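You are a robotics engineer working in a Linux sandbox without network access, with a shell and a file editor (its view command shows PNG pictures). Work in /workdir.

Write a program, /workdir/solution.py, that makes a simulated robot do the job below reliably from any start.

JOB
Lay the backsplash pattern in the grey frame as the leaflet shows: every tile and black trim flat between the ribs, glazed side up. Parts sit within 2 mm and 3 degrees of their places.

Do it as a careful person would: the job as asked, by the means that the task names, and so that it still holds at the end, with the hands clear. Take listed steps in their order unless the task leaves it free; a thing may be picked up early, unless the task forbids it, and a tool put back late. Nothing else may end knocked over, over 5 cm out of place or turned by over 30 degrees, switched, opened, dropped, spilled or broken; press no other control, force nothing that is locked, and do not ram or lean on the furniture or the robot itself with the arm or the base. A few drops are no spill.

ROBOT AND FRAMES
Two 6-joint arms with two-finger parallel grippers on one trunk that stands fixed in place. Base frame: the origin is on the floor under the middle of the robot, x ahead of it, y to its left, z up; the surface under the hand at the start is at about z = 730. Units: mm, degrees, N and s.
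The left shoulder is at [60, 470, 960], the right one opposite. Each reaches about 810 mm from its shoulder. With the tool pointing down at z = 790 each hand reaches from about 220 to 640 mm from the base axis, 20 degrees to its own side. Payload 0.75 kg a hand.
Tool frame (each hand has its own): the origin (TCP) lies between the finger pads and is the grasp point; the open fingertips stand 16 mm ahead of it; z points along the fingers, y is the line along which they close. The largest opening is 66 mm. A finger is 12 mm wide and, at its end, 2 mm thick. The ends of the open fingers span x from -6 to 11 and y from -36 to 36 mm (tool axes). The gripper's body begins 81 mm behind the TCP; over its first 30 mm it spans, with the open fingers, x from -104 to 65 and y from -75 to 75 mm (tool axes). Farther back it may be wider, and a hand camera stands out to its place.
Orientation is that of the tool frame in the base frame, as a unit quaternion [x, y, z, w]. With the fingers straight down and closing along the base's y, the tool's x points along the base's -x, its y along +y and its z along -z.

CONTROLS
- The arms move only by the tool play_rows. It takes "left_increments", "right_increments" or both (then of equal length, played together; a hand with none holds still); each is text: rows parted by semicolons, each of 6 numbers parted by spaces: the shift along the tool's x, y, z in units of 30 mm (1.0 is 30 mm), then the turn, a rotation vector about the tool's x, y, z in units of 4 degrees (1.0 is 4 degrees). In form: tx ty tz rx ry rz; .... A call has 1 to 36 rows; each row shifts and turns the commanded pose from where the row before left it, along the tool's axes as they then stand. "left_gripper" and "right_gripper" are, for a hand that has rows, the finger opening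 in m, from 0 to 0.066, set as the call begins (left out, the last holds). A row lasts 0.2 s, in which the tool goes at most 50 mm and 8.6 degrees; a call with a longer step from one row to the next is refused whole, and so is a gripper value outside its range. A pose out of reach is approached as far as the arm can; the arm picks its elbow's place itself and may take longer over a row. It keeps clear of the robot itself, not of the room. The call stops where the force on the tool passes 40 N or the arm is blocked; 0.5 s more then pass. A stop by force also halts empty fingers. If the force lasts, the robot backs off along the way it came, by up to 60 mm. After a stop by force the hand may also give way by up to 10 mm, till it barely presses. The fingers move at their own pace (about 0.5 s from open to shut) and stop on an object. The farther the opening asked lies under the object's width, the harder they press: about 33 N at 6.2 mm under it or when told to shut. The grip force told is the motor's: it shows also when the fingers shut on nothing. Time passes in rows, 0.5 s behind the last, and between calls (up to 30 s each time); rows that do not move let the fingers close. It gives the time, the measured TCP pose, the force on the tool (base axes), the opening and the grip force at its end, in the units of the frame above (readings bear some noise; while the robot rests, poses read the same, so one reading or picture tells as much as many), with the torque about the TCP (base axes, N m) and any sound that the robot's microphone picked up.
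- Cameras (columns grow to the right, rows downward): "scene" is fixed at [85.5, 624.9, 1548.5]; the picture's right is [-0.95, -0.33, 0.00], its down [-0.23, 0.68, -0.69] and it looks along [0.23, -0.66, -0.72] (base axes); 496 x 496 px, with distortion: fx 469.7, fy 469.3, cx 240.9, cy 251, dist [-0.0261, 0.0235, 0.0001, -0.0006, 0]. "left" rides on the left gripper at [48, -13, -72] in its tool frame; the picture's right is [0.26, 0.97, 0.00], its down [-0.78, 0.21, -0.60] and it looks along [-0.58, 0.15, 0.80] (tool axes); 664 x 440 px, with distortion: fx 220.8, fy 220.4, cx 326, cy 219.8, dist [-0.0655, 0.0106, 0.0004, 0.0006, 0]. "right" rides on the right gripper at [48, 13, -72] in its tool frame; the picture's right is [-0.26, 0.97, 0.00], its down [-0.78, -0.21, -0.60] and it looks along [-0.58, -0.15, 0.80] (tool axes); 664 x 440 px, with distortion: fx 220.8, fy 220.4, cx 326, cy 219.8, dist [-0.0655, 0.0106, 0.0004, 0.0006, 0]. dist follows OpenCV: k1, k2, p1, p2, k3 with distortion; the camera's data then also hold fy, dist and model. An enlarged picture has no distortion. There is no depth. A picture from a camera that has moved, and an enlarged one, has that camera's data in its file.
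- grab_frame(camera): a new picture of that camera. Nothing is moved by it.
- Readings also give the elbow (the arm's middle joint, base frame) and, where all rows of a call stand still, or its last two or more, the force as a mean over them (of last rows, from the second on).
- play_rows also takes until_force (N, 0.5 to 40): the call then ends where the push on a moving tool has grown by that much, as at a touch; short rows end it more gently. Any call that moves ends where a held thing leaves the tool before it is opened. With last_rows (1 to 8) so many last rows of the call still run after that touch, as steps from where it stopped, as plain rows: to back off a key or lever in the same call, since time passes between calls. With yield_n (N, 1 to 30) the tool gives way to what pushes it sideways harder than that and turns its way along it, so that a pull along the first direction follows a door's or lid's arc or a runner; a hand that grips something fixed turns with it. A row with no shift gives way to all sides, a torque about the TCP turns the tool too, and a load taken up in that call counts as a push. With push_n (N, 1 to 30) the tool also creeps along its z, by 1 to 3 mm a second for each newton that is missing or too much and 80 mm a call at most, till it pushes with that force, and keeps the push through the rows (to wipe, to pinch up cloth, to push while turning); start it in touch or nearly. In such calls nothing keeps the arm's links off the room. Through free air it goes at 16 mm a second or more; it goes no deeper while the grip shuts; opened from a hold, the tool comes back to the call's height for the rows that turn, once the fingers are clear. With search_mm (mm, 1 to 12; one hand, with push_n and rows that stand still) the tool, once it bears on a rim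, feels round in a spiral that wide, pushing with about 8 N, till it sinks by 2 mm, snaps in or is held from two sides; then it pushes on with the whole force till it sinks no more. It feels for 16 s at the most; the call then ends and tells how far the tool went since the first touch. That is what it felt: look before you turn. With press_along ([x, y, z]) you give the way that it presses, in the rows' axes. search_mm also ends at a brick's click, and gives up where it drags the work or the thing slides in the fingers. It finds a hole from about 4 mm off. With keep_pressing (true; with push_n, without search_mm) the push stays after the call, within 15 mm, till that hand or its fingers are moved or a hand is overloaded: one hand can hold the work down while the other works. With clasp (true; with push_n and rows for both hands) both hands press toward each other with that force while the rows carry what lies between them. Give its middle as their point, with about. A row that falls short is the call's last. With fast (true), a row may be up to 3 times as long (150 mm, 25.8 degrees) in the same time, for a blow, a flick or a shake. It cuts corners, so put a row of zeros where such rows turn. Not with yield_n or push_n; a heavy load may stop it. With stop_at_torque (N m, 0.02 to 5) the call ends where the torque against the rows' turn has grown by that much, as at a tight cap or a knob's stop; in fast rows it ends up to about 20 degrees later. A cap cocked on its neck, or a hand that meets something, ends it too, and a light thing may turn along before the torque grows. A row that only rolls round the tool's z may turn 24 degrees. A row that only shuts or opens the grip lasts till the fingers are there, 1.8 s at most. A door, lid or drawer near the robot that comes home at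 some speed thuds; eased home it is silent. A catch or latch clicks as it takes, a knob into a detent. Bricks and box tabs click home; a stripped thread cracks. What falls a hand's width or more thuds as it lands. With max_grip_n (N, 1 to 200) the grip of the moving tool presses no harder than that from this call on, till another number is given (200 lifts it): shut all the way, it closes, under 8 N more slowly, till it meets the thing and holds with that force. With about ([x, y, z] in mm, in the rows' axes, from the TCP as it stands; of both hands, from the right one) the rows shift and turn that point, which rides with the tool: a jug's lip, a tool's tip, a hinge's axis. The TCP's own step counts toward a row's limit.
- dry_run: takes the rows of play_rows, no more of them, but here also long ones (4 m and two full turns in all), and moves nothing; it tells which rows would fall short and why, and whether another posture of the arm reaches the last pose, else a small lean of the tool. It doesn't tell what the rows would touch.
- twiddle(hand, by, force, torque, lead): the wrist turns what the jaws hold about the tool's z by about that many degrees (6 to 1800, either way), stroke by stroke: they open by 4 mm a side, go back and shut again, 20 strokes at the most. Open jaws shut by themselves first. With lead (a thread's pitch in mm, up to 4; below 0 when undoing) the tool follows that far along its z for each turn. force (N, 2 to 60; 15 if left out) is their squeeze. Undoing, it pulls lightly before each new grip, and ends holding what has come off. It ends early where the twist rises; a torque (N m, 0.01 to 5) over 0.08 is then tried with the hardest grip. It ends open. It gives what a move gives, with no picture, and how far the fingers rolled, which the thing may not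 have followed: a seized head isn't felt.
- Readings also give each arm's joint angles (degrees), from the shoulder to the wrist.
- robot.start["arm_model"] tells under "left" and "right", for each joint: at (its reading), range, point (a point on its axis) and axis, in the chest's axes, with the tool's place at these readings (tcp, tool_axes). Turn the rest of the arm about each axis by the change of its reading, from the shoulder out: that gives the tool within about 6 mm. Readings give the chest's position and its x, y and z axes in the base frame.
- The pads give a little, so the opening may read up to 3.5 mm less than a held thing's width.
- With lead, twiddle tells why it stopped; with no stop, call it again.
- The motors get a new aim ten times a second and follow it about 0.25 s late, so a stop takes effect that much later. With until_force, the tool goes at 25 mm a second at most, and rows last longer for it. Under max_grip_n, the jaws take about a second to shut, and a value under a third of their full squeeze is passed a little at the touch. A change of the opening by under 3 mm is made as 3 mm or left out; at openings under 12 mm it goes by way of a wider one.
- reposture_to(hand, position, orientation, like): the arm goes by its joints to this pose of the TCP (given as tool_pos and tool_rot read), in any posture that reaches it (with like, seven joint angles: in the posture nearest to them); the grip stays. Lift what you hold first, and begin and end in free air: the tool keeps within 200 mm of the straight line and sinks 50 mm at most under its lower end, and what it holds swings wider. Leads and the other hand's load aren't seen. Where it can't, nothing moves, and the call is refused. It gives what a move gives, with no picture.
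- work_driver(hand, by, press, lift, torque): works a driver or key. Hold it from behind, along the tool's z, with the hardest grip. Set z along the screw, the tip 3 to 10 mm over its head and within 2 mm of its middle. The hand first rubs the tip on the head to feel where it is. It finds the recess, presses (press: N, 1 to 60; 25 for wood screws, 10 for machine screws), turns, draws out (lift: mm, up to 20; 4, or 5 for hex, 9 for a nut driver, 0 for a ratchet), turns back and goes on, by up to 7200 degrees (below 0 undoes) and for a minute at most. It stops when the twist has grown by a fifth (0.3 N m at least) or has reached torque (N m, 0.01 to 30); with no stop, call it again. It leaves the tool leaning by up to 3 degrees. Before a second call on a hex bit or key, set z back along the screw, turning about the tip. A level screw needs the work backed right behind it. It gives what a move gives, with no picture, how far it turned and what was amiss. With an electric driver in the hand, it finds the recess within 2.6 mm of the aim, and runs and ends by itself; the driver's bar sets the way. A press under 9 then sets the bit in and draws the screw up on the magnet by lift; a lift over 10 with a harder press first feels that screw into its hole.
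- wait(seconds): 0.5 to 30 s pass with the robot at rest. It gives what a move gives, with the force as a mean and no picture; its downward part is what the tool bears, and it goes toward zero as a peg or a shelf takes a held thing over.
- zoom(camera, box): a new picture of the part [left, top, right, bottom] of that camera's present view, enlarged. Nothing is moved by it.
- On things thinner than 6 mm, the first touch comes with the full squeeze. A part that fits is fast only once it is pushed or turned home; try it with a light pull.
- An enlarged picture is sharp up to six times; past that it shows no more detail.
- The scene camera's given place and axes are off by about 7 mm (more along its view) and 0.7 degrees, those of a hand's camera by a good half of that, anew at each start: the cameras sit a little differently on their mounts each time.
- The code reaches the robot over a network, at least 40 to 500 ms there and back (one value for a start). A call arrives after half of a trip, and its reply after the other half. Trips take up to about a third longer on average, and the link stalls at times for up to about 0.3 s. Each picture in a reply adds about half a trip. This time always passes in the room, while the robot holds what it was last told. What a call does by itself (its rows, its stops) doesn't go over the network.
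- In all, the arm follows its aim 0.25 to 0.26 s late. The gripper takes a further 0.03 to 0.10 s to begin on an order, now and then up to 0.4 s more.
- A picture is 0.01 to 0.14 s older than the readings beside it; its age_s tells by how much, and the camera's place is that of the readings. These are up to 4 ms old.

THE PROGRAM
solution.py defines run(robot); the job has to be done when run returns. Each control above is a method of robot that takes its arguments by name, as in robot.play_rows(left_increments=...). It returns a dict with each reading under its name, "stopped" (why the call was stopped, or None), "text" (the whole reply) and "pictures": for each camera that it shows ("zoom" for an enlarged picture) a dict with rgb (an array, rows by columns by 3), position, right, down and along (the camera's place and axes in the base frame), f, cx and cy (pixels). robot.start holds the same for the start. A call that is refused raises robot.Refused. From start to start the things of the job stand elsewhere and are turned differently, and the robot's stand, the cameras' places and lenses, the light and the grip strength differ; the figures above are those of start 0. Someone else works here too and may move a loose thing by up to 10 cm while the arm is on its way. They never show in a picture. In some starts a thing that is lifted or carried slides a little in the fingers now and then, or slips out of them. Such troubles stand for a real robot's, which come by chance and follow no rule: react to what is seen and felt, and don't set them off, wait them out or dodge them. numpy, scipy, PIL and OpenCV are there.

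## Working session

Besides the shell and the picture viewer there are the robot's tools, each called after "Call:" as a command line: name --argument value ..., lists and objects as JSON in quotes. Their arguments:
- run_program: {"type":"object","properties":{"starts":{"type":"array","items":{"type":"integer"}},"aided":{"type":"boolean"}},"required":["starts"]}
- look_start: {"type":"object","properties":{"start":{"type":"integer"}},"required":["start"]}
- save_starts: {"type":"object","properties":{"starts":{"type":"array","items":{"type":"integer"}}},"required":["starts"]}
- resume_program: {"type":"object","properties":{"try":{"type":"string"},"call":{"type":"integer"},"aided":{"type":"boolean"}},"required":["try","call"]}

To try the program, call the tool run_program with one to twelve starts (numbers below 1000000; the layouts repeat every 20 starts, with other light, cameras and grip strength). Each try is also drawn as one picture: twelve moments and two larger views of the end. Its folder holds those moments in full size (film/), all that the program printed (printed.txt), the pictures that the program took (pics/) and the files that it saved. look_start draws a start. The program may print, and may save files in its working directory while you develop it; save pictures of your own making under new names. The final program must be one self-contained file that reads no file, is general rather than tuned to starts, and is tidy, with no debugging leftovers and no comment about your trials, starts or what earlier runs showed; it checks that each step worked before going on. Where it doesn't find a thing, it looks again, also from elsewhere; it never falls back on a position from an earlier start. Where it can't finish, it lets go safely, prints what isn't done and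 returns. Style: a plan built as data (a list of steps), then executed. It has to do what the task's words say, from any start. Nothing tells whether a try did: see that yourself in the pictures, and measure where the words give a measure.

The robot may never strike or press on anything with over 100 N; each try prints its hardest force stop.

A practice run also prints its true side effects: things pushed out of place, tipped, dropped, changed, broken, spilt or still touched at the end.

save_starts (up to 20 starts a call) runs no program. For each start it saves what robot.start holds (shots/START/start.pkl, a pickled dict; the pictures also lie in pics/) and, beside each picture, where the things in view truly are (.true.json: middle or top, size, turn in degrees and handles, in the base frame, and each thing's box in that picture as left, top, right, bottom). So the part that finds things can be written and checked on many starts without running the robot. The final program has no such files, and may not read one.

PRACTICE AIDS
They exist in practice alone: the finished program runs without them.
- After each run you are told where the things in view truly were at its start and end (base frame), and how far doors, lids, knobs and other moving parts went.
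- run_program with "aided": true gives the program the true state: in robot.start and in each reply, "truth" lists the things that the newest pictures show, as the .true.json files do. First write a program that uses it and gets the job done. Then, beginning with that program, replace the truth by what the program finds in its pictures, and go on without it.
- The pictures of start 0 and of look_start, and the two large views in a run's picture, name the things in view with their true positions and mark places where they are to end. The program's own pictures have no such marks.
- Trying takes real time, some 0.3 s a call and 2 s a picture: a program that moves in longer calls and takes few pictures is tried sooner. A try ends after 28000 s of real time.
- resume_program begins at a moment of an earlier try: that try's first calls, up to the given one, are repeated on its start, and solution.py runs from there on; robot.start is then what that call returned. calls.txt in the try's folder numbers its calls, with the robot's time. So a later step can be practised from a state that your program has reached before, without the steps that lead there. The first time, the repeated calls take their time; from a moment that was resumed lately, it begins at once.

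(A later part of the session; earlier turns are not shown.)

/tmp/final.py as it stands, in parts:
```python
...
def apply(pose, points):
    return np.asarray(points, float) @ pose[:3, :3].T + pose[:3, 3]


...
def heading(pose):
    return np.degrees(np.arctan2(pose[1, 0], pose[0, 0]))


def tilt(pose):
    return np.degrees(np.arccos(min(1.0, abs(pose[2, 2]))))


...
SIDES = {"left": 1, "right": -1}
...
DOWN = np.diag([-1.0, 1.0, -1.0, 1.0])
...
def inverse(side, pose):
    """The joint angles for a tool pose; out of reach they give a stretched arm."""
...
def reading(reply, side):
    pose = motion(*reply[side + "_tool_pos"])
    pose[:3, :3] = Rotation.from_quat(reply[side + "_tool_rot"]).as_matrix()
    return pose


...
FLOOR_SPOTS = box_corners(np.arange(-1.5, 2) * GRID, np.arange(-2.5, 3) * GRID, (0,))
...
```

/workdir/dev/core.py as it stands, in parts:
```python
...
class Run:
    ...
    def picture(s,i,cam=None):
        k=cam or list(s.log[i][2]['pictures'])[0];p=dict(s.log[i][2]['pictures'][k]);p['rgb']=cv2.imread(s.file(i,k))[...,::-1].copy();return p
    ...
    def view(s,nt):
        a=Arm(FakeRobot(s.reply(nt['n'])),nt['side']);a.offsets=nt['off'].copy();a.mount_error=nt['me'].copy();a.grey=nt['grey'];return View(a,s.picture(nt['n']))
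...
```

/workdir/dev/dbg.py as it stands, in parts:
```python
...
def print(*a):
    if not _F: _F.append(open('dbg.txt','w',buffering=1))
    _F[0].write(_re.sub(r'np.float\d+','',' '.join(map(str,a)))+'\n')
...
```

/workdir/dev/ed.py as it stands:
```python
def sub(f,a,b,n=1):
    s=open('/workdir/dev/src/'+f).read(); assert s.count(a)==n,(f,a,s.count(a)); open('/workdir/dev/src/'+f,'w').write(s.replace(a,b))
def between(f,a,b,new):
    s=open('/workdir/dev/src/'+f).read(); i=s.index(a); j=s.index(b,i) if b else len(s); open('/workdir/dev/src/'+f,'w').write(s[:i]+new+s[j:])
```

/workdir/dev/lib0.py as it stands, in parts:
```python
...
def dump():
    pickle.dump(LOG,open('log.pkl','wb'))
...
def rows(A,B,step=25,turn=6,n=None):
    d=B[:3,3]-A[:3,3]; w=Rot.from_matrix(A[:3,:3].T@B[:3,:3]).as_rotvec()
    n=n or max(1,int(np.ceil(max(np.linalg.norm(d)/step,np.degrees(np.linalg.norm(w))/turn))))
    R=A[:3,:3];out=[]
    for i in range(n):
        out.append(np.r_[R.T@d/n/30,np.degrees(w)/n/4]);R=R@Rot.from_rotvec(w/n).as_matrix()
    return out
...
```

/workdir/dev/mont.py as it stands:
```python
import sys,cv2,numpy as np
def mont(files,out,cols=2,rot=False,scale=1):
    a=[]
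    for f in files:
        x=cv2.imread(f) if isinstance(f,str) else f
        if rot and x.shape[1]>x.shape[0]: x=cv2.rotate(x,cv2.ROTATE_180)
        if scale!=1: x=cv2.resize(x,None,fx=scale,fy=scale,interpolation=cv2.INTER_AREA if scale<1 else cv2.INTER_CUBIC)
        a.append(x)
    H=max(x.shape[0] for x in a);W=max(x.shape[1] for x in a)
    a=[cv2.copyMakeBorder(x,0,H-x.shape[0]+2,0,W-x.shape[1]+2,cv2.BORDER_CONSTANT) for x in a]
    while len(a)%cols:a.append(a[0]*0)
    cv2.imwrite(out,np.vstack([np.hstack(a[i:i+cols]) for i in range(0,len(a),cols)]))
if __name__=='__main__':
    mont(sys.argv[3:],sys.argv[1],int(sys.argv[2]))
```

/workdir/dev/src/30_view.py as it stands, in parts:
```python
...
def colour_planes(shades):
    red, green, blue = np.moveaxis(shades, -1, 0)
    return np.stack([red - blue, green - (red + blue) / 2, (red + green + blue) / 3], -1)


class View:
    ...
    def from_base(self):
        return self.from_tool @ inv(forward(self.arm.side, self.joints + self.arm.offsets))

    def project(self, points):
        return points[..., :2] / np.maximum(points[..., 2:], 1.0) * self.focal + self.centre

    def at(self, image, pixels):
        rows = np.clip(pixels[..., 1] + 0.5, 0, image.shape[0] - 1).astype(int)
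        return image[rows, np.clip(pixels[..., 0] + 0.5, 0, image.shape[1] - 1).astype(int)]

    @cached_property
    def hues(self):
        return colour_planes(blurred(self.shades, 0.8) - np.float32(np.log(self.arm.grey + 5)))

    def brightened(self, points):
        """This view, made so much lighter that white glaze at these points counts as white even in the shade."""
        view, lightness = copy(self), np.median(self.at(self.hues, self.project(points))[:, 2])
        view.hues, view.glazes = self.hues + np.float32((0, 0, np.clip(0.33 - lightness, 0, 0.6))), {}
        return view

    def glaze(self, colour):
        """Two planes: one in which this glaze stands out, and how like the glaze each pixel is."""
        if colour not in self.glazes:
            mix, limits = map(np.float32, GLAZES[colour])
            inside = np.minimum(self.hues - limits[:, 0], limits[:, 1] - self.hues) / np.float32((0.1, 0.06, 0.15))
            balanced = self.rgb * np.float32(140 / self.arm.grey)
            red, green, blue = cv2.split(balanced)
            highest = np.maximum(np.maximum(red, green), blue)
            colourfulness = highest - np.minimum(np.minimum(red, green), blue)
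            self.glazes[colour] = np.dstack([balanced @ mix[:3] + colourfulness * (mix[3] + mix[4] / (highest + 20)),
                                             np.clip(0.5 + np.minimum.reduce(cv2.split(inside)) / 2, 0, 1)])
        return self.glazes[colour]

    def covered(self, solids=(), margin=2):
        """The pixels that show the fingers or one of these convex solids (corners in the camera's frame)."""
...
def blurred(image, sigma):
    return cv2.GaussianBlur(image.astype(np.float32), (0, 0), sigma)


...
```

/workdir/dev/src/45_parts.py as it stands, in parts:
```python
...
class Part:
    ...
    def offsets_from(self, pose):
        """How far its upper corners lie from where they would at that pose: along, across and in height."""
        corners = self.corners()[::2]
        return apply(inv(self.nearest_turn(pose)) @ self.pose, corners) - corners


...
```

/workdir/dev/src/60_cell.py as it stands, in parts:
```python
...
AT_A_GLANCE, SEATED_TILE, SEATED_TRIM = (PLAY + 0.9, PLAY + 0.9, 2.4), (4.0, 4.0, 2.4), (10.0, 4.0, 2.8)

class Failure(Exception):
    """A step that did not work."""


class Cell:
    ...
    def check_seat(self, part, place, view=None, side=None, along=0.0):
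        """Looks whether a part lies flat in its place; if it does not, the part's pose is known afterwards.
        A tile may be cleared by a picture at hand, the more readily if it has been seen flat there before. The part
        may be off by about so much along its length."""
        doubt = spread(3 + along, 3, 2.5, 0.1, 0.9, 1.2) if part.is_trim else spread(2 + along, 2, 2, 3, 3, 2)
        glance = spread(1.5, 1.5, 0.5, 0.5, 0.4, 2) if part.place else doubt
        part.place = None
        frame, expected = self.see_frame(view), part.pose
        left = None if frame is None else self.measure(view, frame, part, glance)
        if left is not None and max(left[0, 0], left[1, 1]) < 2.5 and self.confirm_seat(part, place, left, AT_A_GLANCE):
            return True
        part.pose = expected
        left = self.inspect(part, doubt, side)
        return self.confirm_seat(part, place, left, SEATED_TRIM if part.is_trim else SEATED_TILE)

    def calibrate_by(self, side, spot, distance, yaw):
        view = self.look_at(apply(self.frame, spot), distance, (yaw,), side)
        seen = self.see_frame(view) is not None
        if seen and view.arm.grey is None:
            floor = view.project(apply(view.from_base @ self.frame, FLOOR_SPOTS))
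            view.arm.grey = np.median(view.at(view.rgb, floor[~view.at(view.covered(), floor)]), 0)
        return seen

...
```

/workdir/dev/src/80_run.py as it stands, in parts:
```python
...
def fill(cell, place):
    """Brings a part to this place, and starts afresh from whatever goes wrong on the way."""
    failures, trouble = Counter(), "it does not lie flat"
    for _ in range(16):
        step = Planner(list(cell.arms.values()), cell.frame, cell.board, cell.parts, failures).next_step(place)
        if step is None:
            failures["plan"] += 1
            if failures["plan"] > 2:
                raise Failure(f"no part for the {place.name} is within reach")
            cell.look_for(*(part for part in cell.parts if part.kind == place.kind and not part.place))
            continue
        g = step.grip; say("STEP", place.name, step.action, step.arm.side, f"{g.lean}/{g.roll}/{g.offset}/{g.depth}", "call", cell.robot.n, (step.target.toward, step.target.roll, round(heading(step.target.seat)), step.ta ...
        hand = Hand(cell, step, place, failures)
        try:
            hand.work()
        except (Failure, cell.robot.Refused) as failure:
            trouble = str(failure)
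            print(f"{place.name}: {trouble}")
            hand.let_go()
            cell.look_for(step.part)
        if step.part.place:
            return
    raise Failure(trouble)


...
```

View /workdir/v/a.png

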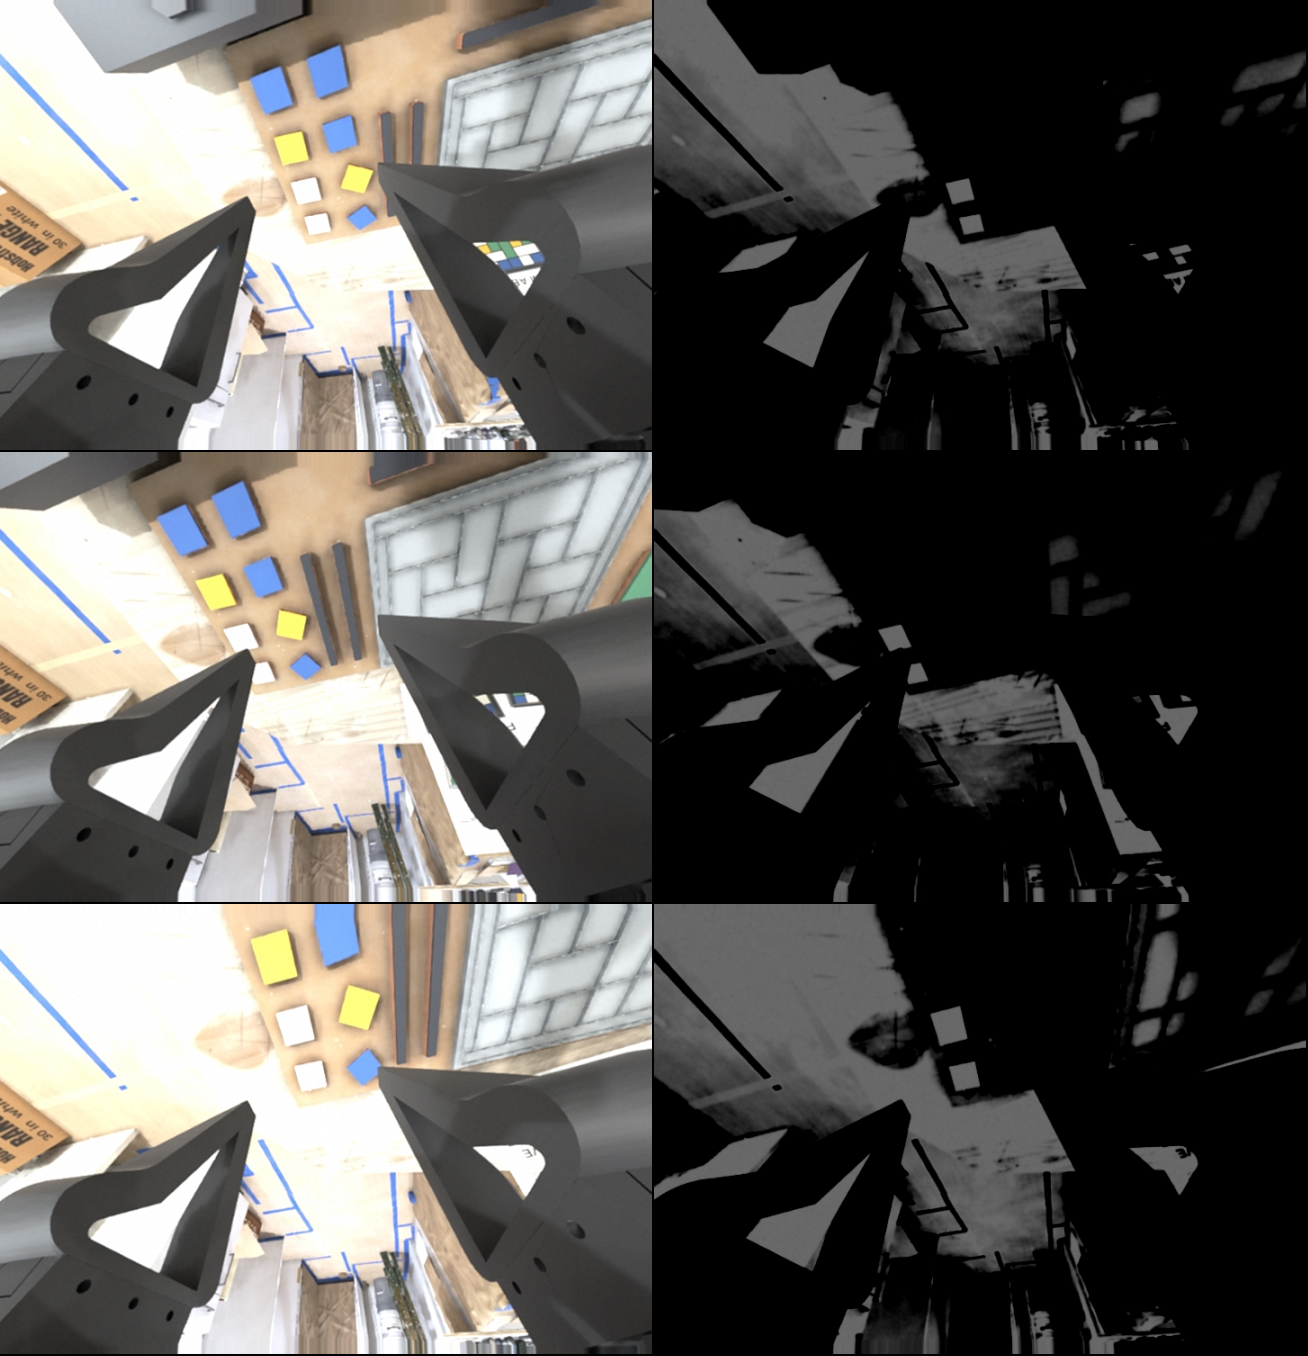

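```bash
cd /workdir/dev; cat > q72.py <<'E'
from core import *
G=[]
for d in sorted(glob.glob('/workdir/runs/02[3-8]_start*')):
    try: log,notes=pickle.load(open(d+'/log.pkl','rb'))
    except Exception: continue
    for side in SIDES:
        g=[x['grey'] for x in notes if x['side']==side and x['grey'] is not None]
        if g: G.append((round(float(g[0].mean())),d.split('_start')[1]+side[0],g[0].round()))
G=sorted({g[1]:g for g in G}.values(),key=first)
print(len(G),[(a,b) for a,b,_ in G])
r=Run(28,200)
for side in SIDES:
  out=[]
  for nt in r.notes[:60]:
    if nt['side']!=side: continue
    v=r.view(nt);fl=v.project(apply(v.from_base@nt['frame'],FLOOR_SPOTS));ok=~v.at(v.covered(),fl)
    if ok.sum()>4: out.append(np.percentile(v.at(v.rgb,fl[ok]).mean(1),(10,50,90)).round().astype(int).tolist())
  print(side,out[:14])
E
python3 q72.py
```

```text
76 [(120, '147r'), (121, '113l'), (121, '124r'), (126, '2r'), (128, '2l'), (128, '157r'), (130, '147l'), (132, '17r'), (133, '17l'), (133, '117r'), (133, '201l'), (134, '102l'), (134, '102r'), (135, '203r'), (136, '202r'), (136, '215r'), (137, '12r'), (138, '9r'), (138, '200l'), (139, '13r'), (139, '215l'), (141, '113r'), (141, '206r'), (141, '216r'), (142, '18r'), (142, '218l'), (143, '109r'), (145, '218r'), (146, '119l'), (147, '12l'), (147, '3r'), (147, '107r'), (147, '210r'), (147, '216l'), (148, '105l'), (148, '117l'), (148, '119r'), (148, '201r'), (148, '202l'), (149, '0l'), (149, '104r'), (151, '18l'), (151, '106r'), (151, '108r'), (151, '109l'), (151, '133r'), (151, '210l'), (152, '0r'), (153, '124l'), (153, '211l'), (153, '211r'), (155, '9l'), (155, '205l'), (156, '105r'), (157, '106l'), (157, '108l'), (158, '112l'), (159, '5l'), (159, '103r'), (160, '133l'), (162, '206l'), (164, '107l'), (170, '157l'), (170, '205r'),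 (171, '203l'), (172, '7l'), (175, '7r'), (176, '104l'), (177, '13l'), (177, '3l'), (178, '103l'), (179, '5r'), (179, '112r'), (185, '114r'), (217, '114l'), (232, '200r')]
left [[120, 140, 149], [129, 160, 169], [124, 142, 159], [122, 142, 153], [120, 141, 153], [132, 157, 168], [144, 149, 159], [148, 152, 160], [129, 150, 157], [132, 152, 168], [143, 157, 163], [131, 152, 161], [113, 136, 148], [120, 143, 154]]
right [[152, 195, 230], [161, 221, 242], [188, 220, 243], [221, 245, 247], [214, 241, 247], [189, 227, 228], [197, 220, 243], [170, 214, 235], [212, 233, 254], [190, 229, 234], [225, 250, 252], [192, 217, 222], [191, 211, 231], [179, 206, 225]]
```

Call:
save_starts --starts '[300,301,302,303,304,305,306,307,308,309,310,311,312,313,314,315,316,317,318,319]'

```text
shots/300: start.pkl, pics/000_scene.true.json, pics/000_right.true.json, pics/000_left.true.json
shots/301: start.pkl, pics/000_scene.true.json, pics/000_right.true.json, pics/000_left.true.json
shots/302: start.pkl, pics/000_scene.true.json, pics/000_right.true.json, pics/000_left.true.json
shots/303: start.pkl, pics/000_scene.true.json, pics/000_right.true.json, pics/000_left.true.json
shots/304: start.pkl, pics/000_scene.true.json, pics/000_right.true.json, pics/000_left.true.json
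shots/305: start.pkl, pics/000_scene.true.json, pics/000_right.true.json, pics/000_left.true.json
shots/306: start.pkl, pics/000_scene.true.json, pics/000_right.true.json, pics/000_left.true.json
shots/307: start.pkl, pics/000_scene.true.json, pics/000_right.true.json, pics/000_left.true.json
shots/308: start.pkl, pics/000_scene.true.json, pics/000_right.true.json, pics/000_left.true.json
shots/309: start.pkl, pics/000_scene.true.json, pics/000_right.true.json, pics/000_left.true.json
shots/310: start.pkl, pics/000_scene.true.json, pics/000_right.true.json, pics/000_left.true.json
shots/311: start.pkl, pics/000_scene.true.json, pics/000_right.true.json, pics/000_left.true.json
shots/312: start.pkl, pics/000_scene.true.json, pics/000_right.true.json, pics/000_left.true.json
shots/313: start.pkl, pics/000_scene.true.json, pics/000_right.true.json, pics/000_left.true.json
shots/314: start.pkl, pics/000_scene.true.json, pics/000_right.true.json, pics/000_left.true.json
shots/315: start.pkl, pics/000_scene.true.json, pics/000_right.true.json, pics/000_left.true.json
shots/316: start.pkl, pics/000_scene.true.json, pics/000_right.true.json, pics/000_left.true.json
shots/317: start.pkl, pics/000_scene.true.json, pics/000_right.true.json, pics/000_left.true.json
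shots/318: start.pkl, pics/000_scene.true.json, pics/000_right.true.json, pics/000_left.true.json
shots/319: start.pkl, pics/000_scene.true.json, pics/000_right.true.json, pics/000_left.true.json
```

Call:
save_starts --starts '[320,321,322,323,324,325,326,327,328,329,330,331,332,333,334,335,336,337,338,339]'

```text
shots/320: start.pkl, pics/000_scene.true.json, pics/000_right.true.json, pics/000_left.true.json
shots/321: start.pkl, pics/000_scene.true.json, pics/000_right.true.json, pics/000_left.true.json
shots/322: start.pkl, pics/000_scene.true.json, pics/000_right.true.json, pics/000_left.true.json
shots/323: start.pkl, pics/000_scene.true.json, pics/000_right.true.json, pics/000_left.true.json
shots/324: start.pkl, pics/000_scene.true.json, pics/000_right.true.json, pics/000_left.true.json
shots/325: start.pkl, pics/000_scene.true.json, pics/000_right.true.json, pics/000_left.true.json
shots/326: start.pkl, pics/000_scene.true.json, pics/000_right.true.json, pics/000_left.true.json
shots/327: start.pkl, pics/000_scene.true.json, pics/000_right.true.json, pics/000_left.true.json
shots/328: start.pkl, pics/000_scene.true.json, pics/000_right.true.json, pics/000_left.true.json
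shots/329: start.pkl, pics/000_scene.true.json, pics/000_right.true.json, pics/000_left.true.json
shots/330: start.pkl, pics/000_scene.true.json, pics/000_right.true.json, pics/000_left.true.json
shots/331: start.pkl, pics/000_scene.true.json, pics/000_right.true.json, pics/000_left.true.json
shots/332: start.pkl, pics/000_scene.true.json, pics/000_right.true.json, pics/000_left.true.json
shots/333: start.pkl, pics/000_scene.true.json, pics/000_right.true.json, pics/000_left.true.json
shots/334: start.pkl, pics/000_scene.true.json, pics/000_right.true.json, pics/000_left.true.json
shots/335: start.pkl, pics/000_scene.true.json, pics/000_right.true.json, pics/000_left.true.json
shots/336: start.pkl, pics/000_scene.true.json, pics/000_right.true.json, pics/000_left.true.json
shots/337: start.pkl, pics/000_scene.true.json, pics/000_right.true.json, pics/000_left.true.json
shots/338: start.pkl, pics/000_scene.true.json, pics/000_right.true.json, pics/000_left.true.json
shots/339: start.pkl, pics/000_scene.true.json, pics/000_right.true.json, pics/000_left.true.json
```

Call:
save_starts --starts '[340,341,342,343,344,345,346,347,348,349,350,351,352,353,354,355,356,357,358,359]'

```text
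shots/340: start.pkl, pics/000_scene.true.json, pics/000_right.true.json, pics/000_left.true.json
shots/341: start.pkl, pics/000_scene.true.json, pics/000_right.true.json, pics/000_left.true.json
shots/342: start.pkl, pics/000_scene.true.json, pics/000_right.true.json, pics/000_left.true.json
shots/343: start.pkl, pics/000_scene.true.json, pics/000_right.true.json, pics/000_left.true.json
shots/344: start.pkl, pics/000_scene.true.json, pics/000_right.true.json, pics/000_left.true.json
shots/345: start.pkl, pics/000_scene.true.json, pics/000_right.true.json, pics/000_left.true.json
shots/346: start.pkl, pics/000_scene.true.json, pics/000_right.true.json, pics/000_left.true.json
shots/347: start.pkl, pics/000_scene.true.json, pics/000_right.true.json, pics/000_left.true.json
shots/348: start.pkl, pics/000_scene.true.json, pics/000_right.true.json, pics/000_left.true.json
shots/349: start.pkl, pics/000_scene.true.json, pics/000_right.true.json, pics/000_left.true.json
shots/350: start.pkl, pics/000_scene.true.json, pics/000_right.true.json, pics/000_left.true.json
shots/351: start.pkl, pics/000_scene.true.json, pics/000_right.true.json, pics/000_left.true.json
shots/352: start.pkl, pics/000_scene.true.json, pics/000_right.true.json, pics/000_left.true.json
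shots/353: start.pkl, pics/000_scene.true.json, pics/000_right.true.json, pics/000_left.true.json
shots/354: start.pkl, pics/000_scene.true.json, pics/000_right.true.json, pics/000_left.true.json
shots/355: start.pkl, pics/000_scene.true.json, pics/000_right.true.json, pics/000_left.true.json
shots/356: start.pkl, pics/000_scene.true.json, pics/000_right.true.json, pics/000_left.true.json
shots/357: start.pkl, pics/000_scene.true.json, pics/000_right.true.json, pics/000_left.true.json
shots/358: start.pkl, pics/000_scene.true.json, pics/000_right.true.json, pics/000_left.true.json
shots/359: start.pkl, pics/000_scene.true.json, pics/000_right.true.json, pics/000_left.true.json
```

Call:
save_starts --starts '[360,361,362,363,364,365,366,367,368,369,370,371,372,373,374,375,376,377,378,379]'

```text
shots/360: start.pkl, pics/000_scene.true.json, pics/000_right.true.json, pics/000_left.true.json
shots/361: start.pkl, pics/000_scene.true.json, pics/000_right.true.json, pics/000_left.true.json
shots/362: start.pkl, pics/000_scene.true.json, pics/000_right.true.json, pics/000_left.true.json
shots/363: start.pkl, pics/000_scene.true.json, pics/000_right.true.json, pics/000_left.true.json
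shots/364: start.pkl, pics/000_scene.true.json, pics/000_right.true.json, pics/000_left.true.json
shots/365: start.pkl, pics/000_scene.true.json, pics/000_right.true.json, pics/000_left.true.json
shots/366: start.pkl, pics/000_scene.true.json, pics/000_right.true.json, pics/000_left.true.json
shots/367: start.pkl, pics/000_scene.true.json, pics/000_right.true.json, pics/000_left.true.json
shots/368: start.pkl, pics/000_scene.true.json, pics/000_right.true.json, pics/000_left.true.json
shots/369: start.pkl, pics/000_scene.true.json, pics/000_right.true.json, pics/000_left.true.json
shots/370: start.pkl, pics/000_scene.true.json, pics/000_right.true.json, pics/000_left.true.json
shots/371: start.pkl, pics/000_scene.true.json, pics/000_right.true.json, pics/000_left.true.json
shots/372: start.pkl, pics/000_scene.true.json, pics/000_right.true.json, pics/000_left.true.json
shots/373: start.pkl, pics/000_scene.true.json, pics/000_right.true.json, pics/000_left.true.json
shots/374: start.pkl, pics/000_scene.true.json, pics/000_right.true.json, pics/000_left.true.json
shots/375: start.pkl, pics/000_scene.true.json, pics/000_right.true.json, pics/000_left.true.json
shots/376: start.pkl, pics/000_scene.true.json, pics/000_right.true.json, pics/000_left.true.json
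shots/377: start.pkl, pics/000_scene.true.json, pics/000_right.true.json, pics/000_left.true.json
shots/378: start.pkl, pics/000_scene.true.json, pics/000_right.true.json, pics/000_left.true.json
shots/379: start.pkl, pics/000_scene.true.json, pics/000_right.true.json, pics/000_left.true.json
```

Call:
save_starts --starts '[380,381,382,383,384,385,386,387,388,389,390,391,392,393,394,395,396,397,398,399]'

```text
shots/380: start.pkl, pics/000_scene.true.json, pics/000_right.true.json, pics/000_left.true.json
shots/381: start.pkl, pics/000_scene.true.json, pics/000_right.true.json, pics/000_left.true.json
shots/382: start.pkl, pics/000_scene.true.json, pics/000_right.true.json, pics/000_left.true.json
shots/383: start.pkl, pics/000_scene.true.json, pics/000_right.true.json, pics/000_left.true.json
shots/384: start.pkl, pics/000_scene.true.json, pics/000_right.true.json, pics/000_left.true.json
shots/385: start.pkl, pics/000_scene.true.json, pics/000_right.true.json, pics/000_left.true.json
shots/386: start.pkl, pics/000_scene.true.json, pics/000_right.true.json, pics/000_left.true.json
shots/387: start.pkl, pics/000_scene.true.json, pics/000_right.true.json, pics/000_left.true.json
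shots/388: start.pkl, pics/000_scene.true.json, pics/000_right.true.json, pics/000_left.true.json
shots/389: start.pkl, pics/000_scene.true.json, pics/000_right.true.json, pics/000_left.true.json
shots/390: start.pkl, pics/000_scene.true.json, pics/000_right.true.json, pics/000_left.true.json
shots/391: start.pkl, pics/000_scene.true.json, pics/000_right.true.json, pics/000_left.true.json
shots/392: start.pkl, pics/000_scene.true.json, pics/000_right.true.json, pics/000_left.true.json
shots/393: start.pkl, pics/000_scene.true.json, pics/000_right.true.json, pics/000_left.true.json
shots/394: start.pkl, pics/000_scene.true.json, pics/000_right.true.json, pics/000_left.true.json
shots/395: start.pkl, pics/000_scene.true.json, pics/000_right.true.json, pics/000_left.true.json
shots/396: start.pkl, pics/000_scene.true.json, pics/000_right.true.json, pics/000_left.true.json
shots/397: start.pkl, pics/000_scene.true.json, pics/000_right.true.json, pics/000_left.true.json
shots/398: start.pkl, pics/000_scene.true.json, pics/000_right.true.json, pics/000_left.true.json
shots/399: start.pkl, pics/000_scene.true.json, pics/000_right.true.json, pics/000_left.true.json
```

```bash
cd /workdir/dev; cat > q73.py <<'E'
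from core import *
R=[]
for d in sorted(glob.glob('/workdir/shots/*/start.pkl'),key=lambda p:int(p.split('/')[-2])):
    s=int(d.split('/')[-2]);st=pickle.load(open(d,'rb'))
    for side in SIDES:
        im=st['pictures'][side]['rgb'].astype(np.float32);g=im.mean(2);top=g[:200]
        lap=cv2.Laplacian(g,cv2.CV_32F);noise=np.median(np.abs(lap[(g>60)&(g<230)]))/0.6745/4.47
        gx=np.hypot(cv2.Sobel(g,-1,1,0),cv2.Sobel(g,-1,0,1));gb=cv2.GaussianBlur(g,(0,0),2);gx2=np.hypot(cv2.Sobel(gb,-1,1,0),cv2.Sobel(gb,-1,0,1))
        sharp=np.percentile(gx,99)/np.percentile(gx2,99)
        m=(g>np.percentile(g,50))&(im.max(2)<250);c=np.log(im[m].mean(0))
        dark=np.median(g[330:,:120])
        R.append((s,side[0],np.percentile(top,60),(im.min(2)>250).mean(),noise,sharp,c[0]-c[2],c[1]-(c[0]+c[2])/2,dark))
A=np.array([r[2:] for r in R]);print(len(R))
for k,name in enumerate(('bright','clipped','noise','sharp','r-b','g','finger')):
    o=np.argsort(A[:,k]);print(name,np.percentile(A[:,k],(5,25,50,75,95)),'\n   low',[f'{R[i][0]}{R[i][1]}:{A[i,k]:.2f}' for i in o[:7]],'\n   high',[f'{R[i][0]}{R[i][1]}:{A[i,k]:.2f}' for i in o[::-1][:12]])
for s in (200,114):
    r=Run(28 if s==200 else 26,s)
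    for side in SIDES:
        im=r.picture(0,side)['rgb'].astype(float);print(s,side,np.percentile(im.mean(2)[:200],60),(im.min(2)>250).mean())
pickle.dump(R,open('/tmp/cams.pkl','wb'))
E
python3 q73.py
```

```text
240
bright [100.63 113.25 123.   132.17 149.38] 
   low ['323l:81.67', '346l:82.67', '361l:86.00', '360l:92.00', '305l:92.33', '330r:94.00', '350r:97.00'] 
   high ['332l:186.67', '386r:181.00', '7r:170.67', '6r:169.67', '353r:165.33', '353l:165.00', '398l:155.67', '19r:151.67', '4l:150.67', '0r:150.67', '380r:150.33', '331l:150.33']
clipped [0. 0. 0. 0. 0.] 
   low ['0l:0.00', '1l:0.00', '1r:0.00', '2l:0.00', '3r:0.00', '2r:0.00', '5l:0.00'] 
   high ['332l:0.07', '3l:0.05', '386r:0.02', '7r:0.01', '398l:0.01', '6r:0.01', '380l:0.00', '353r:0.00', '320l:0.00', '344r:0.00', '391r:0.00', '344l:0.00']
noise [0.77 1.   1.22 1.55 1.99] 
   low ['376r:0.66', '301r:0.66', '352r:0.66', '370r:0.66', '349r:0.66', '394r:0.66', '386r:0.77'] 
   high ['380l:2.32', '303l:2.21', '359l:2.21', '307r:2.21', '355l:2.10', '399l:2.10', '13l:2.10', '386l:2.10', '16l:2.10', '320l:2.10', '345l:2.10', '322l:1.99']
sharp [1.8  2.01 2.23 2.46 2.81] 
   low ['372r:1.60', '379r:1.65', '301r:1.72', '305r:1.73', '358r:1.73', '352r:1.74', '398r:1.77'] 
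   high ['380l:3.07', '301l:2.93', '15l:2.90', '354l:2.89', '385l:2.88', '331l:2.88', '336l:2.87', '10l:2.87', '355r:2.84', '344l:2.83', '361l:2.82', '310l:2.82']
r-b [0.14 0.2  0.24 0.28 0.35] 
   low ['343r:0.02', '386l:0.04', '379r:0.05', '380l:0.08', '326l:0.09', '363l:0.11', '3r:0.11'] 
   high ['7l:0.49', '324l:0.45', '399l:0.44', '304l:0.41', '398l:0.41', '334l:0.40', '305r:0.38', '369l:0.37', '304r:0.36', '327l:0.36', '377r:0.36', '318r:0.35']
g [0.01 0.02 0.03 0.03 0.04] 
   low ['343r:-0.04', '399l:-0.01', '16r:-0.01', '3r:-0.01', '16l:-0.01', '352r:-0.00', '313r:-0.00'] 
   high ['12l:0.07', '327r:0.06', '385l:0.06', '13r:0.06', '353l:0.05', '374l:0.05', '363l:0.05', '395r:0.05', '13l:0.05', '12r:0.05', '361l:0.05', '394l:0.05']
finger [29.32 35.67 41.33 49.   61.7 ] 
   low ['305l:22.67', '360l:25.33', '385l:25.33', '346l:25.67', '302l:26.00', '354l:27.00', '358l:27.67'] 
   high ['386r:83.00', '7r:74.00', '313r:69.00', '353r:67.67', '343r:64.33', '328r:64.33', '332r:64.00', '311r:63.67', '15r:62.67', '19r:62.67', '12r:62.67', '319l:62.33']
200 left 115.0 0.0
200 right 198.0 0.0431407447973713
114 left 173.33333333333334 0.038362541073384444
114 right 157.33333333333334 0.0002806681270536692
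```

```bash
cd /workdir/dev; cat > /tmp/e.py <<'E'
import sys; sys.path.insert(0,'/workdir/dev')
from ed import *
sub('30_view.py','''    @cached_property
    def hues(self):
        return colour_planes(blurred(self.shades, 0.8) - np.float32(np.log(self.arm.grey + 5)))
''','''    @cached_property
    def unclipped(self):
        """The picture, with what an overexposed camera cuts off as much lighter than grey as white glaze is."""
        cut_off = np.clip((blurred(self.rgb.min(2), 0.8) - 225) / 29, 0, 1)
        return np.maximum(self.rgb, cut_off[..., None] * np.float32(1.4 * self.arm.grey))

    @cached_property
    def hues(self):
        return colour_planes(blurred(np.log(self.unclipped + 5), 0.8) - np.float32(np.log(self.arm.grey + 5)))
''')
sub('30_view.py','balanced = self.rgb * np.float32','balanced = self.unclipped * np.float32')
sub('60_cell.py','''    def calibrate_by(''','''    def is_filled(self, place):
        """Whether a part is laid in this place. One that has slipped out of the fingers straight into it counts."""
        for part in self.parts:
            if part.kind == place.kind and not part.place:
                if np.all(np.abs(part.offsets_from(self.frame @ place.pose)) <= seat_tolerance(part)):
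                    with suppress(Failure):
                        self.check_seat(part, place)
        return any(part.place == place for part in self.parts)

    def calibrate_by(''')
sub('60_cell.py','''left, SEATED_TRIM if part.is_trim else SEATED_TILE)''','''left, seat_tolerance(part))''')
sub('60_cell.py','''class Failure(Exception):''','''def seat_tolerance(part):
    return SEATED_TRIM if part.is_trim else SEATED_TILE


class Failure(Exception):''')
sub('80_run.py','''    for _ in range(16):
        step =''','''    while not cell.is_filled(place):
        failures["rounds"] += 1
        if failures["rounds"] > 16:
            raise Failure(trouble)
        step =''')
sub('80_run.py','''        if step.part.place:
            return
    raise Failure(trouble)
''','')
E
python3 /tmp/e.py
for s in 205 210 211; do echo == $s; grep -B9 -A9 "did not come down" ../runs/028_start$s/dbg.txt | grep -v "   frame" | cut -c1-190; done; echo == 215;  grep -B8 -A10 "stopped\]" ../runs/028_start215/dbg.txt | grep -v "   frame"| cut -c1-220
```

```text
== 205
   held 51 51 moved [ 0.    0.18 -0.    0.01  0.27  0.06] 13.3
   held 51 51 moved [ 0.   -0.19  0.01 -0.01  0.12 -0.12] 13.3
   STEP left trim lay left 0/0/0/6.5 call 565 (array([ 1, -1]), 12, 0, (18.0))
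   part 127 131 moved [ 6.73  0.9   0.37 -0.   -0.02 -0.46] 14.0
   part 120 122 moved [-4.23  0.18 -0.08  0.    0.06 -0.01] 16.0
   grasp miss [ 1.94 -2.62  5.28  0.68  0.73 -0.03]
left trim: the fingers did not come down beside the part
   locate short trim [((2.99), 151, 152, 0)] [-0.08  1.58  0.14  0.    0.    0.  ]
   locate short trim [((2.97), 144, 148, 0)] [-0.17  0.06  0.91  0.01  0.01  0.02]
   locate short trim [((2.99), 146, 148, 0)] [ 0.03  0.02 -0.18 -0.    0.04 -0.01]
      found black short trim 0 [386.73  21.26 784.23  -0.03   0.05  90.52]
   survey missing {} 20
   STEP left trim lay left 0/0/-30/6.5 call 592 (array([ 1, -1]), 12, 0, (18.0))
== 210
   gap seated [-0.93  0.8   0.2 ]
   locate square [((3.0), 63, 63, 0)] [ 0.3  -0.13 -0.13  0.05  0.38 -0.41]
   SEAT blue square tile at row 1, column 4 [0.44 0.31 0.22] [ 0.28 -0.15 -0.05  0.05  0.38 -0.4 ] [1.22 0.51 0.92 1.12 1.65 0.78] TRUE [ -0.05 -48.55   0.  ] yaw 0 tilt 0 frame [412.0, 82.0
   STEP blue square tile at row 1, column 3 put_down right 0/0/-12/8.0 call 103 
   part 84 84 moved [ 0.15 -4.01 -1.89 -0.06  0.34 -0.08] 219.0
   part 84 84 moved [-0.39 -0.11  0.05  0.31 -0.37  0.23] 265.0
   grasp miss [-0.19  0.53 -4.49 -0.01 -0.17 -0.17]
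blue square tile at row 1, column 3: the fingers did not come down beside the part
   locate square [((3.0), 84, 84, 0)] [ 0.68 -0.2  -0.46  0.    0.01 -0.24]
   locate square [((3.0), 84, 84, 0)] [ 0.55 -0.22 -1.31  0.    0.05 -0.16]
   locate square [((3.0), 84, 84, 0)] [ 0.21  0.05 -0.22  0.01  0.14 -0.02]
      found blue square 0 [ 233.65 -237.4   752.01    0.01    0.2     2.59]
   survey missing {} 20
   STEP blue square tile at row 1, column 3 put_down right 0/0/0/8.0 call 123 
== 211
   held 112 112 moved [ 0.21 -0.63  0.01  0.06 -0.1  -1.48] 44.3
   held 112 112 moved [-0.03 -0.05  0.21 -0.04 -0.21 -0.1 ] 44.3
   STEP green long tile at row 2, column 6 lay right 0/0/0/5.0 call 490 (array([ 1, -1]), 13, 0, (3.5))
   part 132 132 moved [ 3.09  1.33 -0.34 -0.05  0.29  0.07] 332.0
   part 132 132 moved [ 0.14 -0.16  0.28 -0.07 -0.02 -0.03] 577.0
   grasp miss [ 0.68 -1.02 -2.56  0.2   0.14  0.16]
green long tile at row 2, column 6: the fingers did not come down beside the part
   locate long [((3.0), 132, 132, 0)] [ 0.44  0.73  1.56  0.6   0.37 -0.26]
   locate long [((3.0), 132, 132, 0)] [ 0.01  0.34  0.3  -0.95 -0.62  0.2 ]
   locate long [((3.0), 132, 132, 0)] [-0.06  0.58 -0.47 -1.11  0.37 -0.13]
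      found green long 0 [381.03 -28.6  769.14  -1.    -1.46 119.96]
   survey missing {} 20
   STEP green long tile at row 2, column 6 lay right 8/0/0/5.0 call 519 (array([ 1, -1]), 13, 0, (3.5))
== 215
   locate long trim [((3.0), 238, 238, 0)] [ 0.79 -2.88 -0.42 -0.    0.01  0.23]
   part 152 157 moved [0.25 0.58 0.21 0.   0.04 0.05] 5.0
   part 163 165 moved [0.86 0.11 0.46 0.   0.06 0.01] 5.0
   grasp miss [ 0.19 -0.83  0.91 -0.16  0.06  0.16]
   held 132 147 moved [ 0.48  0.09  0.19  0.03 -0.12 -0.1 ] 13.3
   [stopped] stopped in row 15 (left hand): the arm was blocked; the commanded pose is now the measured one
near trim: the left arm stopped on its way: stopped in row 15 (left hand): the arm was blocked; the commanded pose is now the measured one
   locate long trim [((1.73), 0, 0, 0)] [-0.  0.  0. -0. -0.  0.]
   locate long trim [((2.91), 195, 214, 0)] [-1.07 10.1  -0.91  0.   -4.76  0.84]
   locate long trim [((2.88), 183, 208, 0)] [ 0.   -0.66 -0.91  0.   -1.66  0.48]
   locate long trim [((2.75), 176, 202, 0)] [-0.41  1.19  2.99  0.03  0.44 -0.22]
      found black long trim 0 [262.3   44.61 778.91   3.2   -5.4   61.79]
   survey missing {} 20
```

```bash
cd /workdir/dev; cat > q74.py <<'E'
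from core import *
r=Run(int(sys.argv[1]),int(sys.argv[2]));a,b=int(sys.argv[3]),int(sys.argv[4])
for i in range(a,b):
    n,kw,rep,_=r.log[i]
    if n=='grab_frame': print(i,'grab',kw);continue
    h='left' if any(k.startswith('left') for k in kw) or kw.get('hand')=='left' else 'right'
    if h+'_tool_pos' not in rep: print(i,n);continue
    T=reading(rep,h);rows=kw.get(h+'_increments','')
    print(i,n,h,rows.count(';')+1,kw.get(h+'_gripper'),'pos',T[:3,3].round(1),'yaw %.0f tilt %.0f'%(heading(T@DOWN),tilt(T)),'F',rep[h+'_ft_force'],'op',rep[h+'_opening'],'J',np.round(inverse(h,T)),(rep['stopped'] or ''),'OOR' if 'out of reach' in rep['text'] else '', [l for l in rep['text'].split('\n') if 'sound' in l or 'heard' in l or 'keep' in l][:1])
E
python3 q74.py 28 215 620 638; grep "STEP near trim" ../runs/028_start215/dbg.txt;  echo; python3 q74.py 28 205 565 582; echo; python3 q74.py 28 210 103 116; echo; python3 q74.py 28 211 490 508
```

```text
620 grab {'camera': 'right'}
621 play_rows right 19 None pos [ 342.4 -438.9  929.2] yaw -1 tilt 2 F [-5.1, -1.0, -2.1] op 65.9 J [  7.  -8. 126.  -2.  62.  10.]   []
622 play_rows left 14 0.066 pos [220.4  56.6 874.3] yaw 2 tilt 8 F [-2.9, 6.8, 0.0] op 65.9 J [-66.  26.  90.  -7.  67. -64.]   []
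623 grab {'camera': 'left'}
624 play_rows left 18 0.022 pos [210.6  48.2 840.3] yaw 71 tilt 14 F [-1.2, 3.0, 2.6] op 22.2 J [ -65.   33.   86.  -12.   70. -131.]  OOR []
625 play_rows left 4 None pos [211.   43.8 864. ] yaw 92 tilt 17 F [4.1, -8.8, -3.0] op 22.2 J [ -63.   30.   86.  -17.   71. -149.]   []
626 reposture_to left 1 None pos [210.4  44.5 863.9] yaw 92 tilt 18 F [-2.6, 2.6, 0.6] op 22.2 J [ -63.   30.   87.  -17.   71. -148.]   []
627 play_rows left 2 None pos [210.1  47.  805.5] yaw 92 tilt 18 F [0.4, -0.6, 2.6] op 22.2 J [ -63.   36.   89.  -18.   64. -147.]   []
628 grab {'camera': 'left'}
629 play_rows left 1 None pos [209.8  47.1 784.6] yaw 92 tilt 18 F [0.1, -1.1, 3.2] op 22.2 J [ -63.   38.   89.  -18.   61. -146.]   []
630 grab {'camera': 'left'}
631 play_rows left 2 None pos [210.   47.8 773.6] yaw 92 tilt 18 F [0.9, -1.3, 1.9] op 22.2 J [ -63.   40.   90.  -19.   60. -145.]   []
632 play_rows left 1 0.0 pos [211.1  48.5 772.5] yaw 93 tilt 18 F [2.1, -2.6, 5.5] op 13.3 J [ -63.   40.   90.  -19.   59. -145.]   []
633 play_rows left 1 None pos [210.5  47.2 797.2] yaw 92 tilt 18 F [0.4, -0.9, -6.1] op 13.3 J [ -63.   37.   89.  -18.   63. -146.]   []
634 grab {'camera': 'left'}
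635 play_rows left 31 None pos [264.   54.1 823.8] yaw 35 tilt 8 F [0.7, 1.5, -1.7] op 21.8 J [-63.  37.  82.  -1.  69. -98.] stopped in row 15 (left hand): the arm was blocked; the commanded pose is now the measured one  []
636 play_rows left 1 0.024 pos [255.9  51.5 823.5] yaw 33 tilt 8 F [-1.7, 3.4, 0.5] op 24.4 J [-64.  37.  82.  -1.  69. -96.]   []
637 play_rows left 3 None pos [257.6  48.2 869. ] yaw 31 tilt 8 F [0.6, -1.0, -4.9] op 24.4 J [-64.  33.  79.  -2.  76. -94.]   []
   STEP near trim put_down left 0/15/0/6.5 call 620 
   STEP near trim lay left 0/0/0/6.5 call 647 (array([1, 1]), 12, -90, (18.0))
   STEP near trim shove left 20/0/-171.5/11.0 call 673 18.51815324507129

565 play_rows right 3 None pos [387.  -14.8 821.2] yaw 86 tilt 5 F [2.6, 2.5, -4.8] op 24.5 J [ 53.  54.  48.   4.  80. -34.]   []
566 play_rows right 17 None pos [ 329.3 -439.2  937.9] yaw -6 tilt 4 F [6.1, 1.1, -1.1] op 24.5 J [  4. -10. 125.   4.  67.   8.]   []
567 play_rows left 17 0.028 pos [378.2  10.2 825.4] yaw -91 tilt 2 F [2.2, -2.6, 2.6] op 27.7 J [-56.  50.  56.   1.  73.  34.]   []
568 grab {'camera': 'left'}
569 play_rows left 1 None pos [377.6   3.5 805.5] yaw -91 tilt 1 F [-7.1, 10.1, 1.5] op 27.7 J [-56.  53.  54.   1.  73.  35.]   []
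570 grab {'camera': 'left'}
571 play_rows left 2 None pos [376.4   5.5 792. ] yaw -91 tilt 2 F [1.7, -3.1, 3.1] op 27.7 J [-56.  53.  56.   1.  70.  35.]   []
572 play_rows left 3 None pos [380.5   6.6 803.8] yaw -91 tilt 2 F [0.1, -0.5, -5.3] op 27.7 J [-56.  52.  55.   1.  71.  35.]   []
573 play_rows left 2 None pos [381.5   5.1 799.2] yaw -92 tilt 2 F [-7.9, 9.8, 2.5] op 27.7 J [-56.  53.  55.   1.  71.  35.]   []
574 play_rows left 1 None pos [382.4   5.2 804.8] yaw -92 tilt 2 F [0.6, -2.4, -4.4] op 27.7 J [-56.  53.  55.   1.  71.  35.]   []
575 play_rows left 2 None pos [383.4   4.3 800.2] yaw -92 tilt 2 F [-5.5, 7.8, 2.2] op 27.7 J [-56.  53.  55.   1.  70.  35.]   []
576 play_rows left 1 None pos [381.6   6.2 803.3] yaw -91 tilt 1 F [0.1, -0.4, -4.4] op 27.7 J [-56.  53.  54.   1.  72.  35.]   []
577 play_rows left 2 None pos [379.1   9.1 792.8] yaw -91 tilt 1 F [2.0, -2.9, 3.5] op 27.7 J [-56.  53.  56.   1.  70.  35.]   []
578 play_rows left 3 None pos [382.    4.7 808.4] yaw -91 tilt 2 F [-0.5, 1.0, -3.7] op 27.7 J [-56.  53.  54.   1.  72.  35.]   []
579 play_rows left 2 None pos [380.    7.4 793.9] yaw -91 tilt 1 F [1.6, -1.6, 3.8] op 27.7 J [-56.  54.  55.   1.  71.  35.]   []
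580 play_rows left 3 None pos [382.2   5.  806.7] yaw -91 tilt 2 F [4.6, -8.0, -4.0] op 27.7 J [-56.  53.  55.   2.  71.  35.]   []
581 play_rows left 2 None pos [379.2   7.7 790.9] yaw -91 tilt 1 F [-6.7, 9.2, 1.7] op 27.7 J [-56.  54.  55.   1.  71.  35.]   []

103 grab {'camera': 'right'}
104 play_rows right 19 0.059 pos [ 227.5 -226.   800.1] yaw 3 tilt 1 F [0.7, 0.7, 3.3] op 58.9 J [ 56.  11. 133.  -1.  35.  54.]   []
105 grab {'camera': 'right'}
106 play_rows right 1 None pos [ 225.7 -230.9  776.2] yaw 3 tilt 0 F [-0.2, 0.7, 2.8] op 58.9 J [ 55.  15. 134.   0.  30.  52.]   []
107 grab {'camera': 'right'}
108 play_rows right 3 None pos [ 224.9 -232.5  766.1] yaw 3 tilt 1 F [-1.6, -1.6, 2.2] op 58.9 J [ 55.  17. 135.  -1.  27.  52.]  OOR []
109 play_rows right 1 None pos [ 226.9 -229.6  774.8] yaw 3 tilt 2 F [2.1, 1.4, -5.0] op 58.9 J [ 55.  15. 135.  -1.  28.  53.]   []
110 play_rows right 1 0.053 pos [ 226.5 -229.2  775. ] yaw 3 tilt 2 F [1.8, 3.3, -4.9] op 52.8 J [ 55.  15. 135.  -0.  28.  52.]   []
111 play_rows right 3 None pos [ 230.1 -225.1  817.2] yaw 3 tilt 4 F [0.0, 0.4, -6.2] op 52.8 J [ 55.   7. 134.  -0.  35.  52.]   []
112 play_rows right 2 None pos [ 232.4 -222.5  864.8] yaw 3 tilt 5 F [0.2, -0.9, -4.6] op 52.8 J [ 55.  -0. 131.  -1.  44.  53.]   []
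113 reposture_to right 1 None pos [ 232.3 -222.7  864.2] yaw 3 tilt 5 F [-0.7, 0.7, 2.8] op 52.8 J [ 55.  -0. 132.  -1.  44.  53.]   []
114 play_rows right 10 None pos [ 344.8 -439.3  931.9] yaw 0 tilt 1 F [-4.6, 0.2, -2.2] op 52.8 J [  7.  -8. 125.  -1.  63.   6.]   []
115 play_rows left 12 0.066 pos [380.2  98.5 974.8] yaw 4 tilt 4 F [-8.3, 6.8, -2.8] op 65.9 J [-48.  29.  65.  -4.  88. -52.]   []

490 play_rows left 3 None pos [369.6  -7.9 808.1] yaw -55 tilt 2 F [2.1, -2.9, -4.8] op 53.3 J [-57.  57.  46.  -0.  79.  -2.]   []
491 play_rows left 15 None pos [338.3 442.6 934.1] yaw 3 tilt 0 F [6.7, -1.7, -0.6] op 53.3 J [ -6.  -9. 125.   0.  64.  -9.]   []
492 play_rows right 22 0.059 pos [381.8 -30.  815. ] yaw 116 tilt 3 F [0.7, 1.8, 1.8] op 59.0 J [ 53.  48.  61.   3.  71. -64.]   []
493 grab {'camera': 'right'}
494 play_rows right 1 None pos [378.9 -28.2 792.6] yaw 116 tilt 3 F [1.5, 1.5, 2.3] op 59.0 J [ 53.  50.  62.   3.  68. -64.]   []
495 grab {'camera': 'right'}
496 play_rows right 2 None pos [378.7 -28.8 781.4] yaw 116 tilt 3 F [1.6, 0.6, 3.0] op 59.0 J [ 53.  51.  62.   3.  67. -63.]   []
497 play_rows right 2 None pos [379.4 -28.2 788. ] yaw 116 tilt 2 F [6.3, 7.1, -4.4] op 59.0 J [ 53.  51.  62.   3.  67. -64.]   []
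498 play_rows right 1 None pos [378.8 -28.1 781. ] yaw 115 tilt 3 F [-4.1, -3.3, 1.9] op 59.0 J [ 53.  51.  62.   3.  67. -63.]   []
499 play_rows right 2 None pos [379.2 -26.4 787.1] yaw 116 tilt 3 F [0.0, 0.7, -4.9] op 59.0 J [ 53.  51.  61.   3.  68. -64.]   []
500 play_rows right 1 None pos [380.3 -26.5 784.7] yaw 116 tilt 3 F [8.8, 10.8, -2.8] op 59.0 J [ 53.  51.  62.   3.  67. -64.]   []
501 play_rows right 2 None pos [379.2 -28.9 790.6] yaw 116 tilt 2 F [3.0, 3.6, -3.5] op 59.0 J [ 53.  50.  63.   3.  67. -64.]   []
502 play_rows right 2 None pos [380.5 -25.9 787.2] yaw 116 tilt 2 F [-7.0, -8.7, 1.8] op 59.0 J [ 53.  51.  62.   3.  67. -63.]   []
503 play_rows right 1 None pos [378.8 -28.2 789.6] yaw 116 tilt 3 F [5.7, 7.5, -3.9] op 59.0 J [ 53.  51.  62.   3.  68. -64.]   []
504 play_rows right 2 None pos [379.5 -26.  785.7] yaw 115 tilt 3 F [1.6, 2.1, 1.9] op 59.0 J [ 53.  51.  62.   3.  67. -63.]   []
505 play_rows right 1 None pos [378.9 -28.4 790.2] yaw 116 tilt 3 F [8.5, 10.9, -2.9] op 59.0 J [ 53.  50.  63.   3.  67. -64.]   []
506 play_rows right 2 None pos [380.1 -27.6 785.6] yaw 116 tilt 2 F [-6.4, -8.8, 2.6] op 59.0 J [ 53.  51.  62.   2.  67. -63.]   []
507 play_rows right 1 None pos [380.8 -26.4 788.3] yaw 116 tilt 2 F [1.2, 2.5, -3.7] op 59.0 J [ 53.  51.  62.   2.  68. -63.]   []
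```

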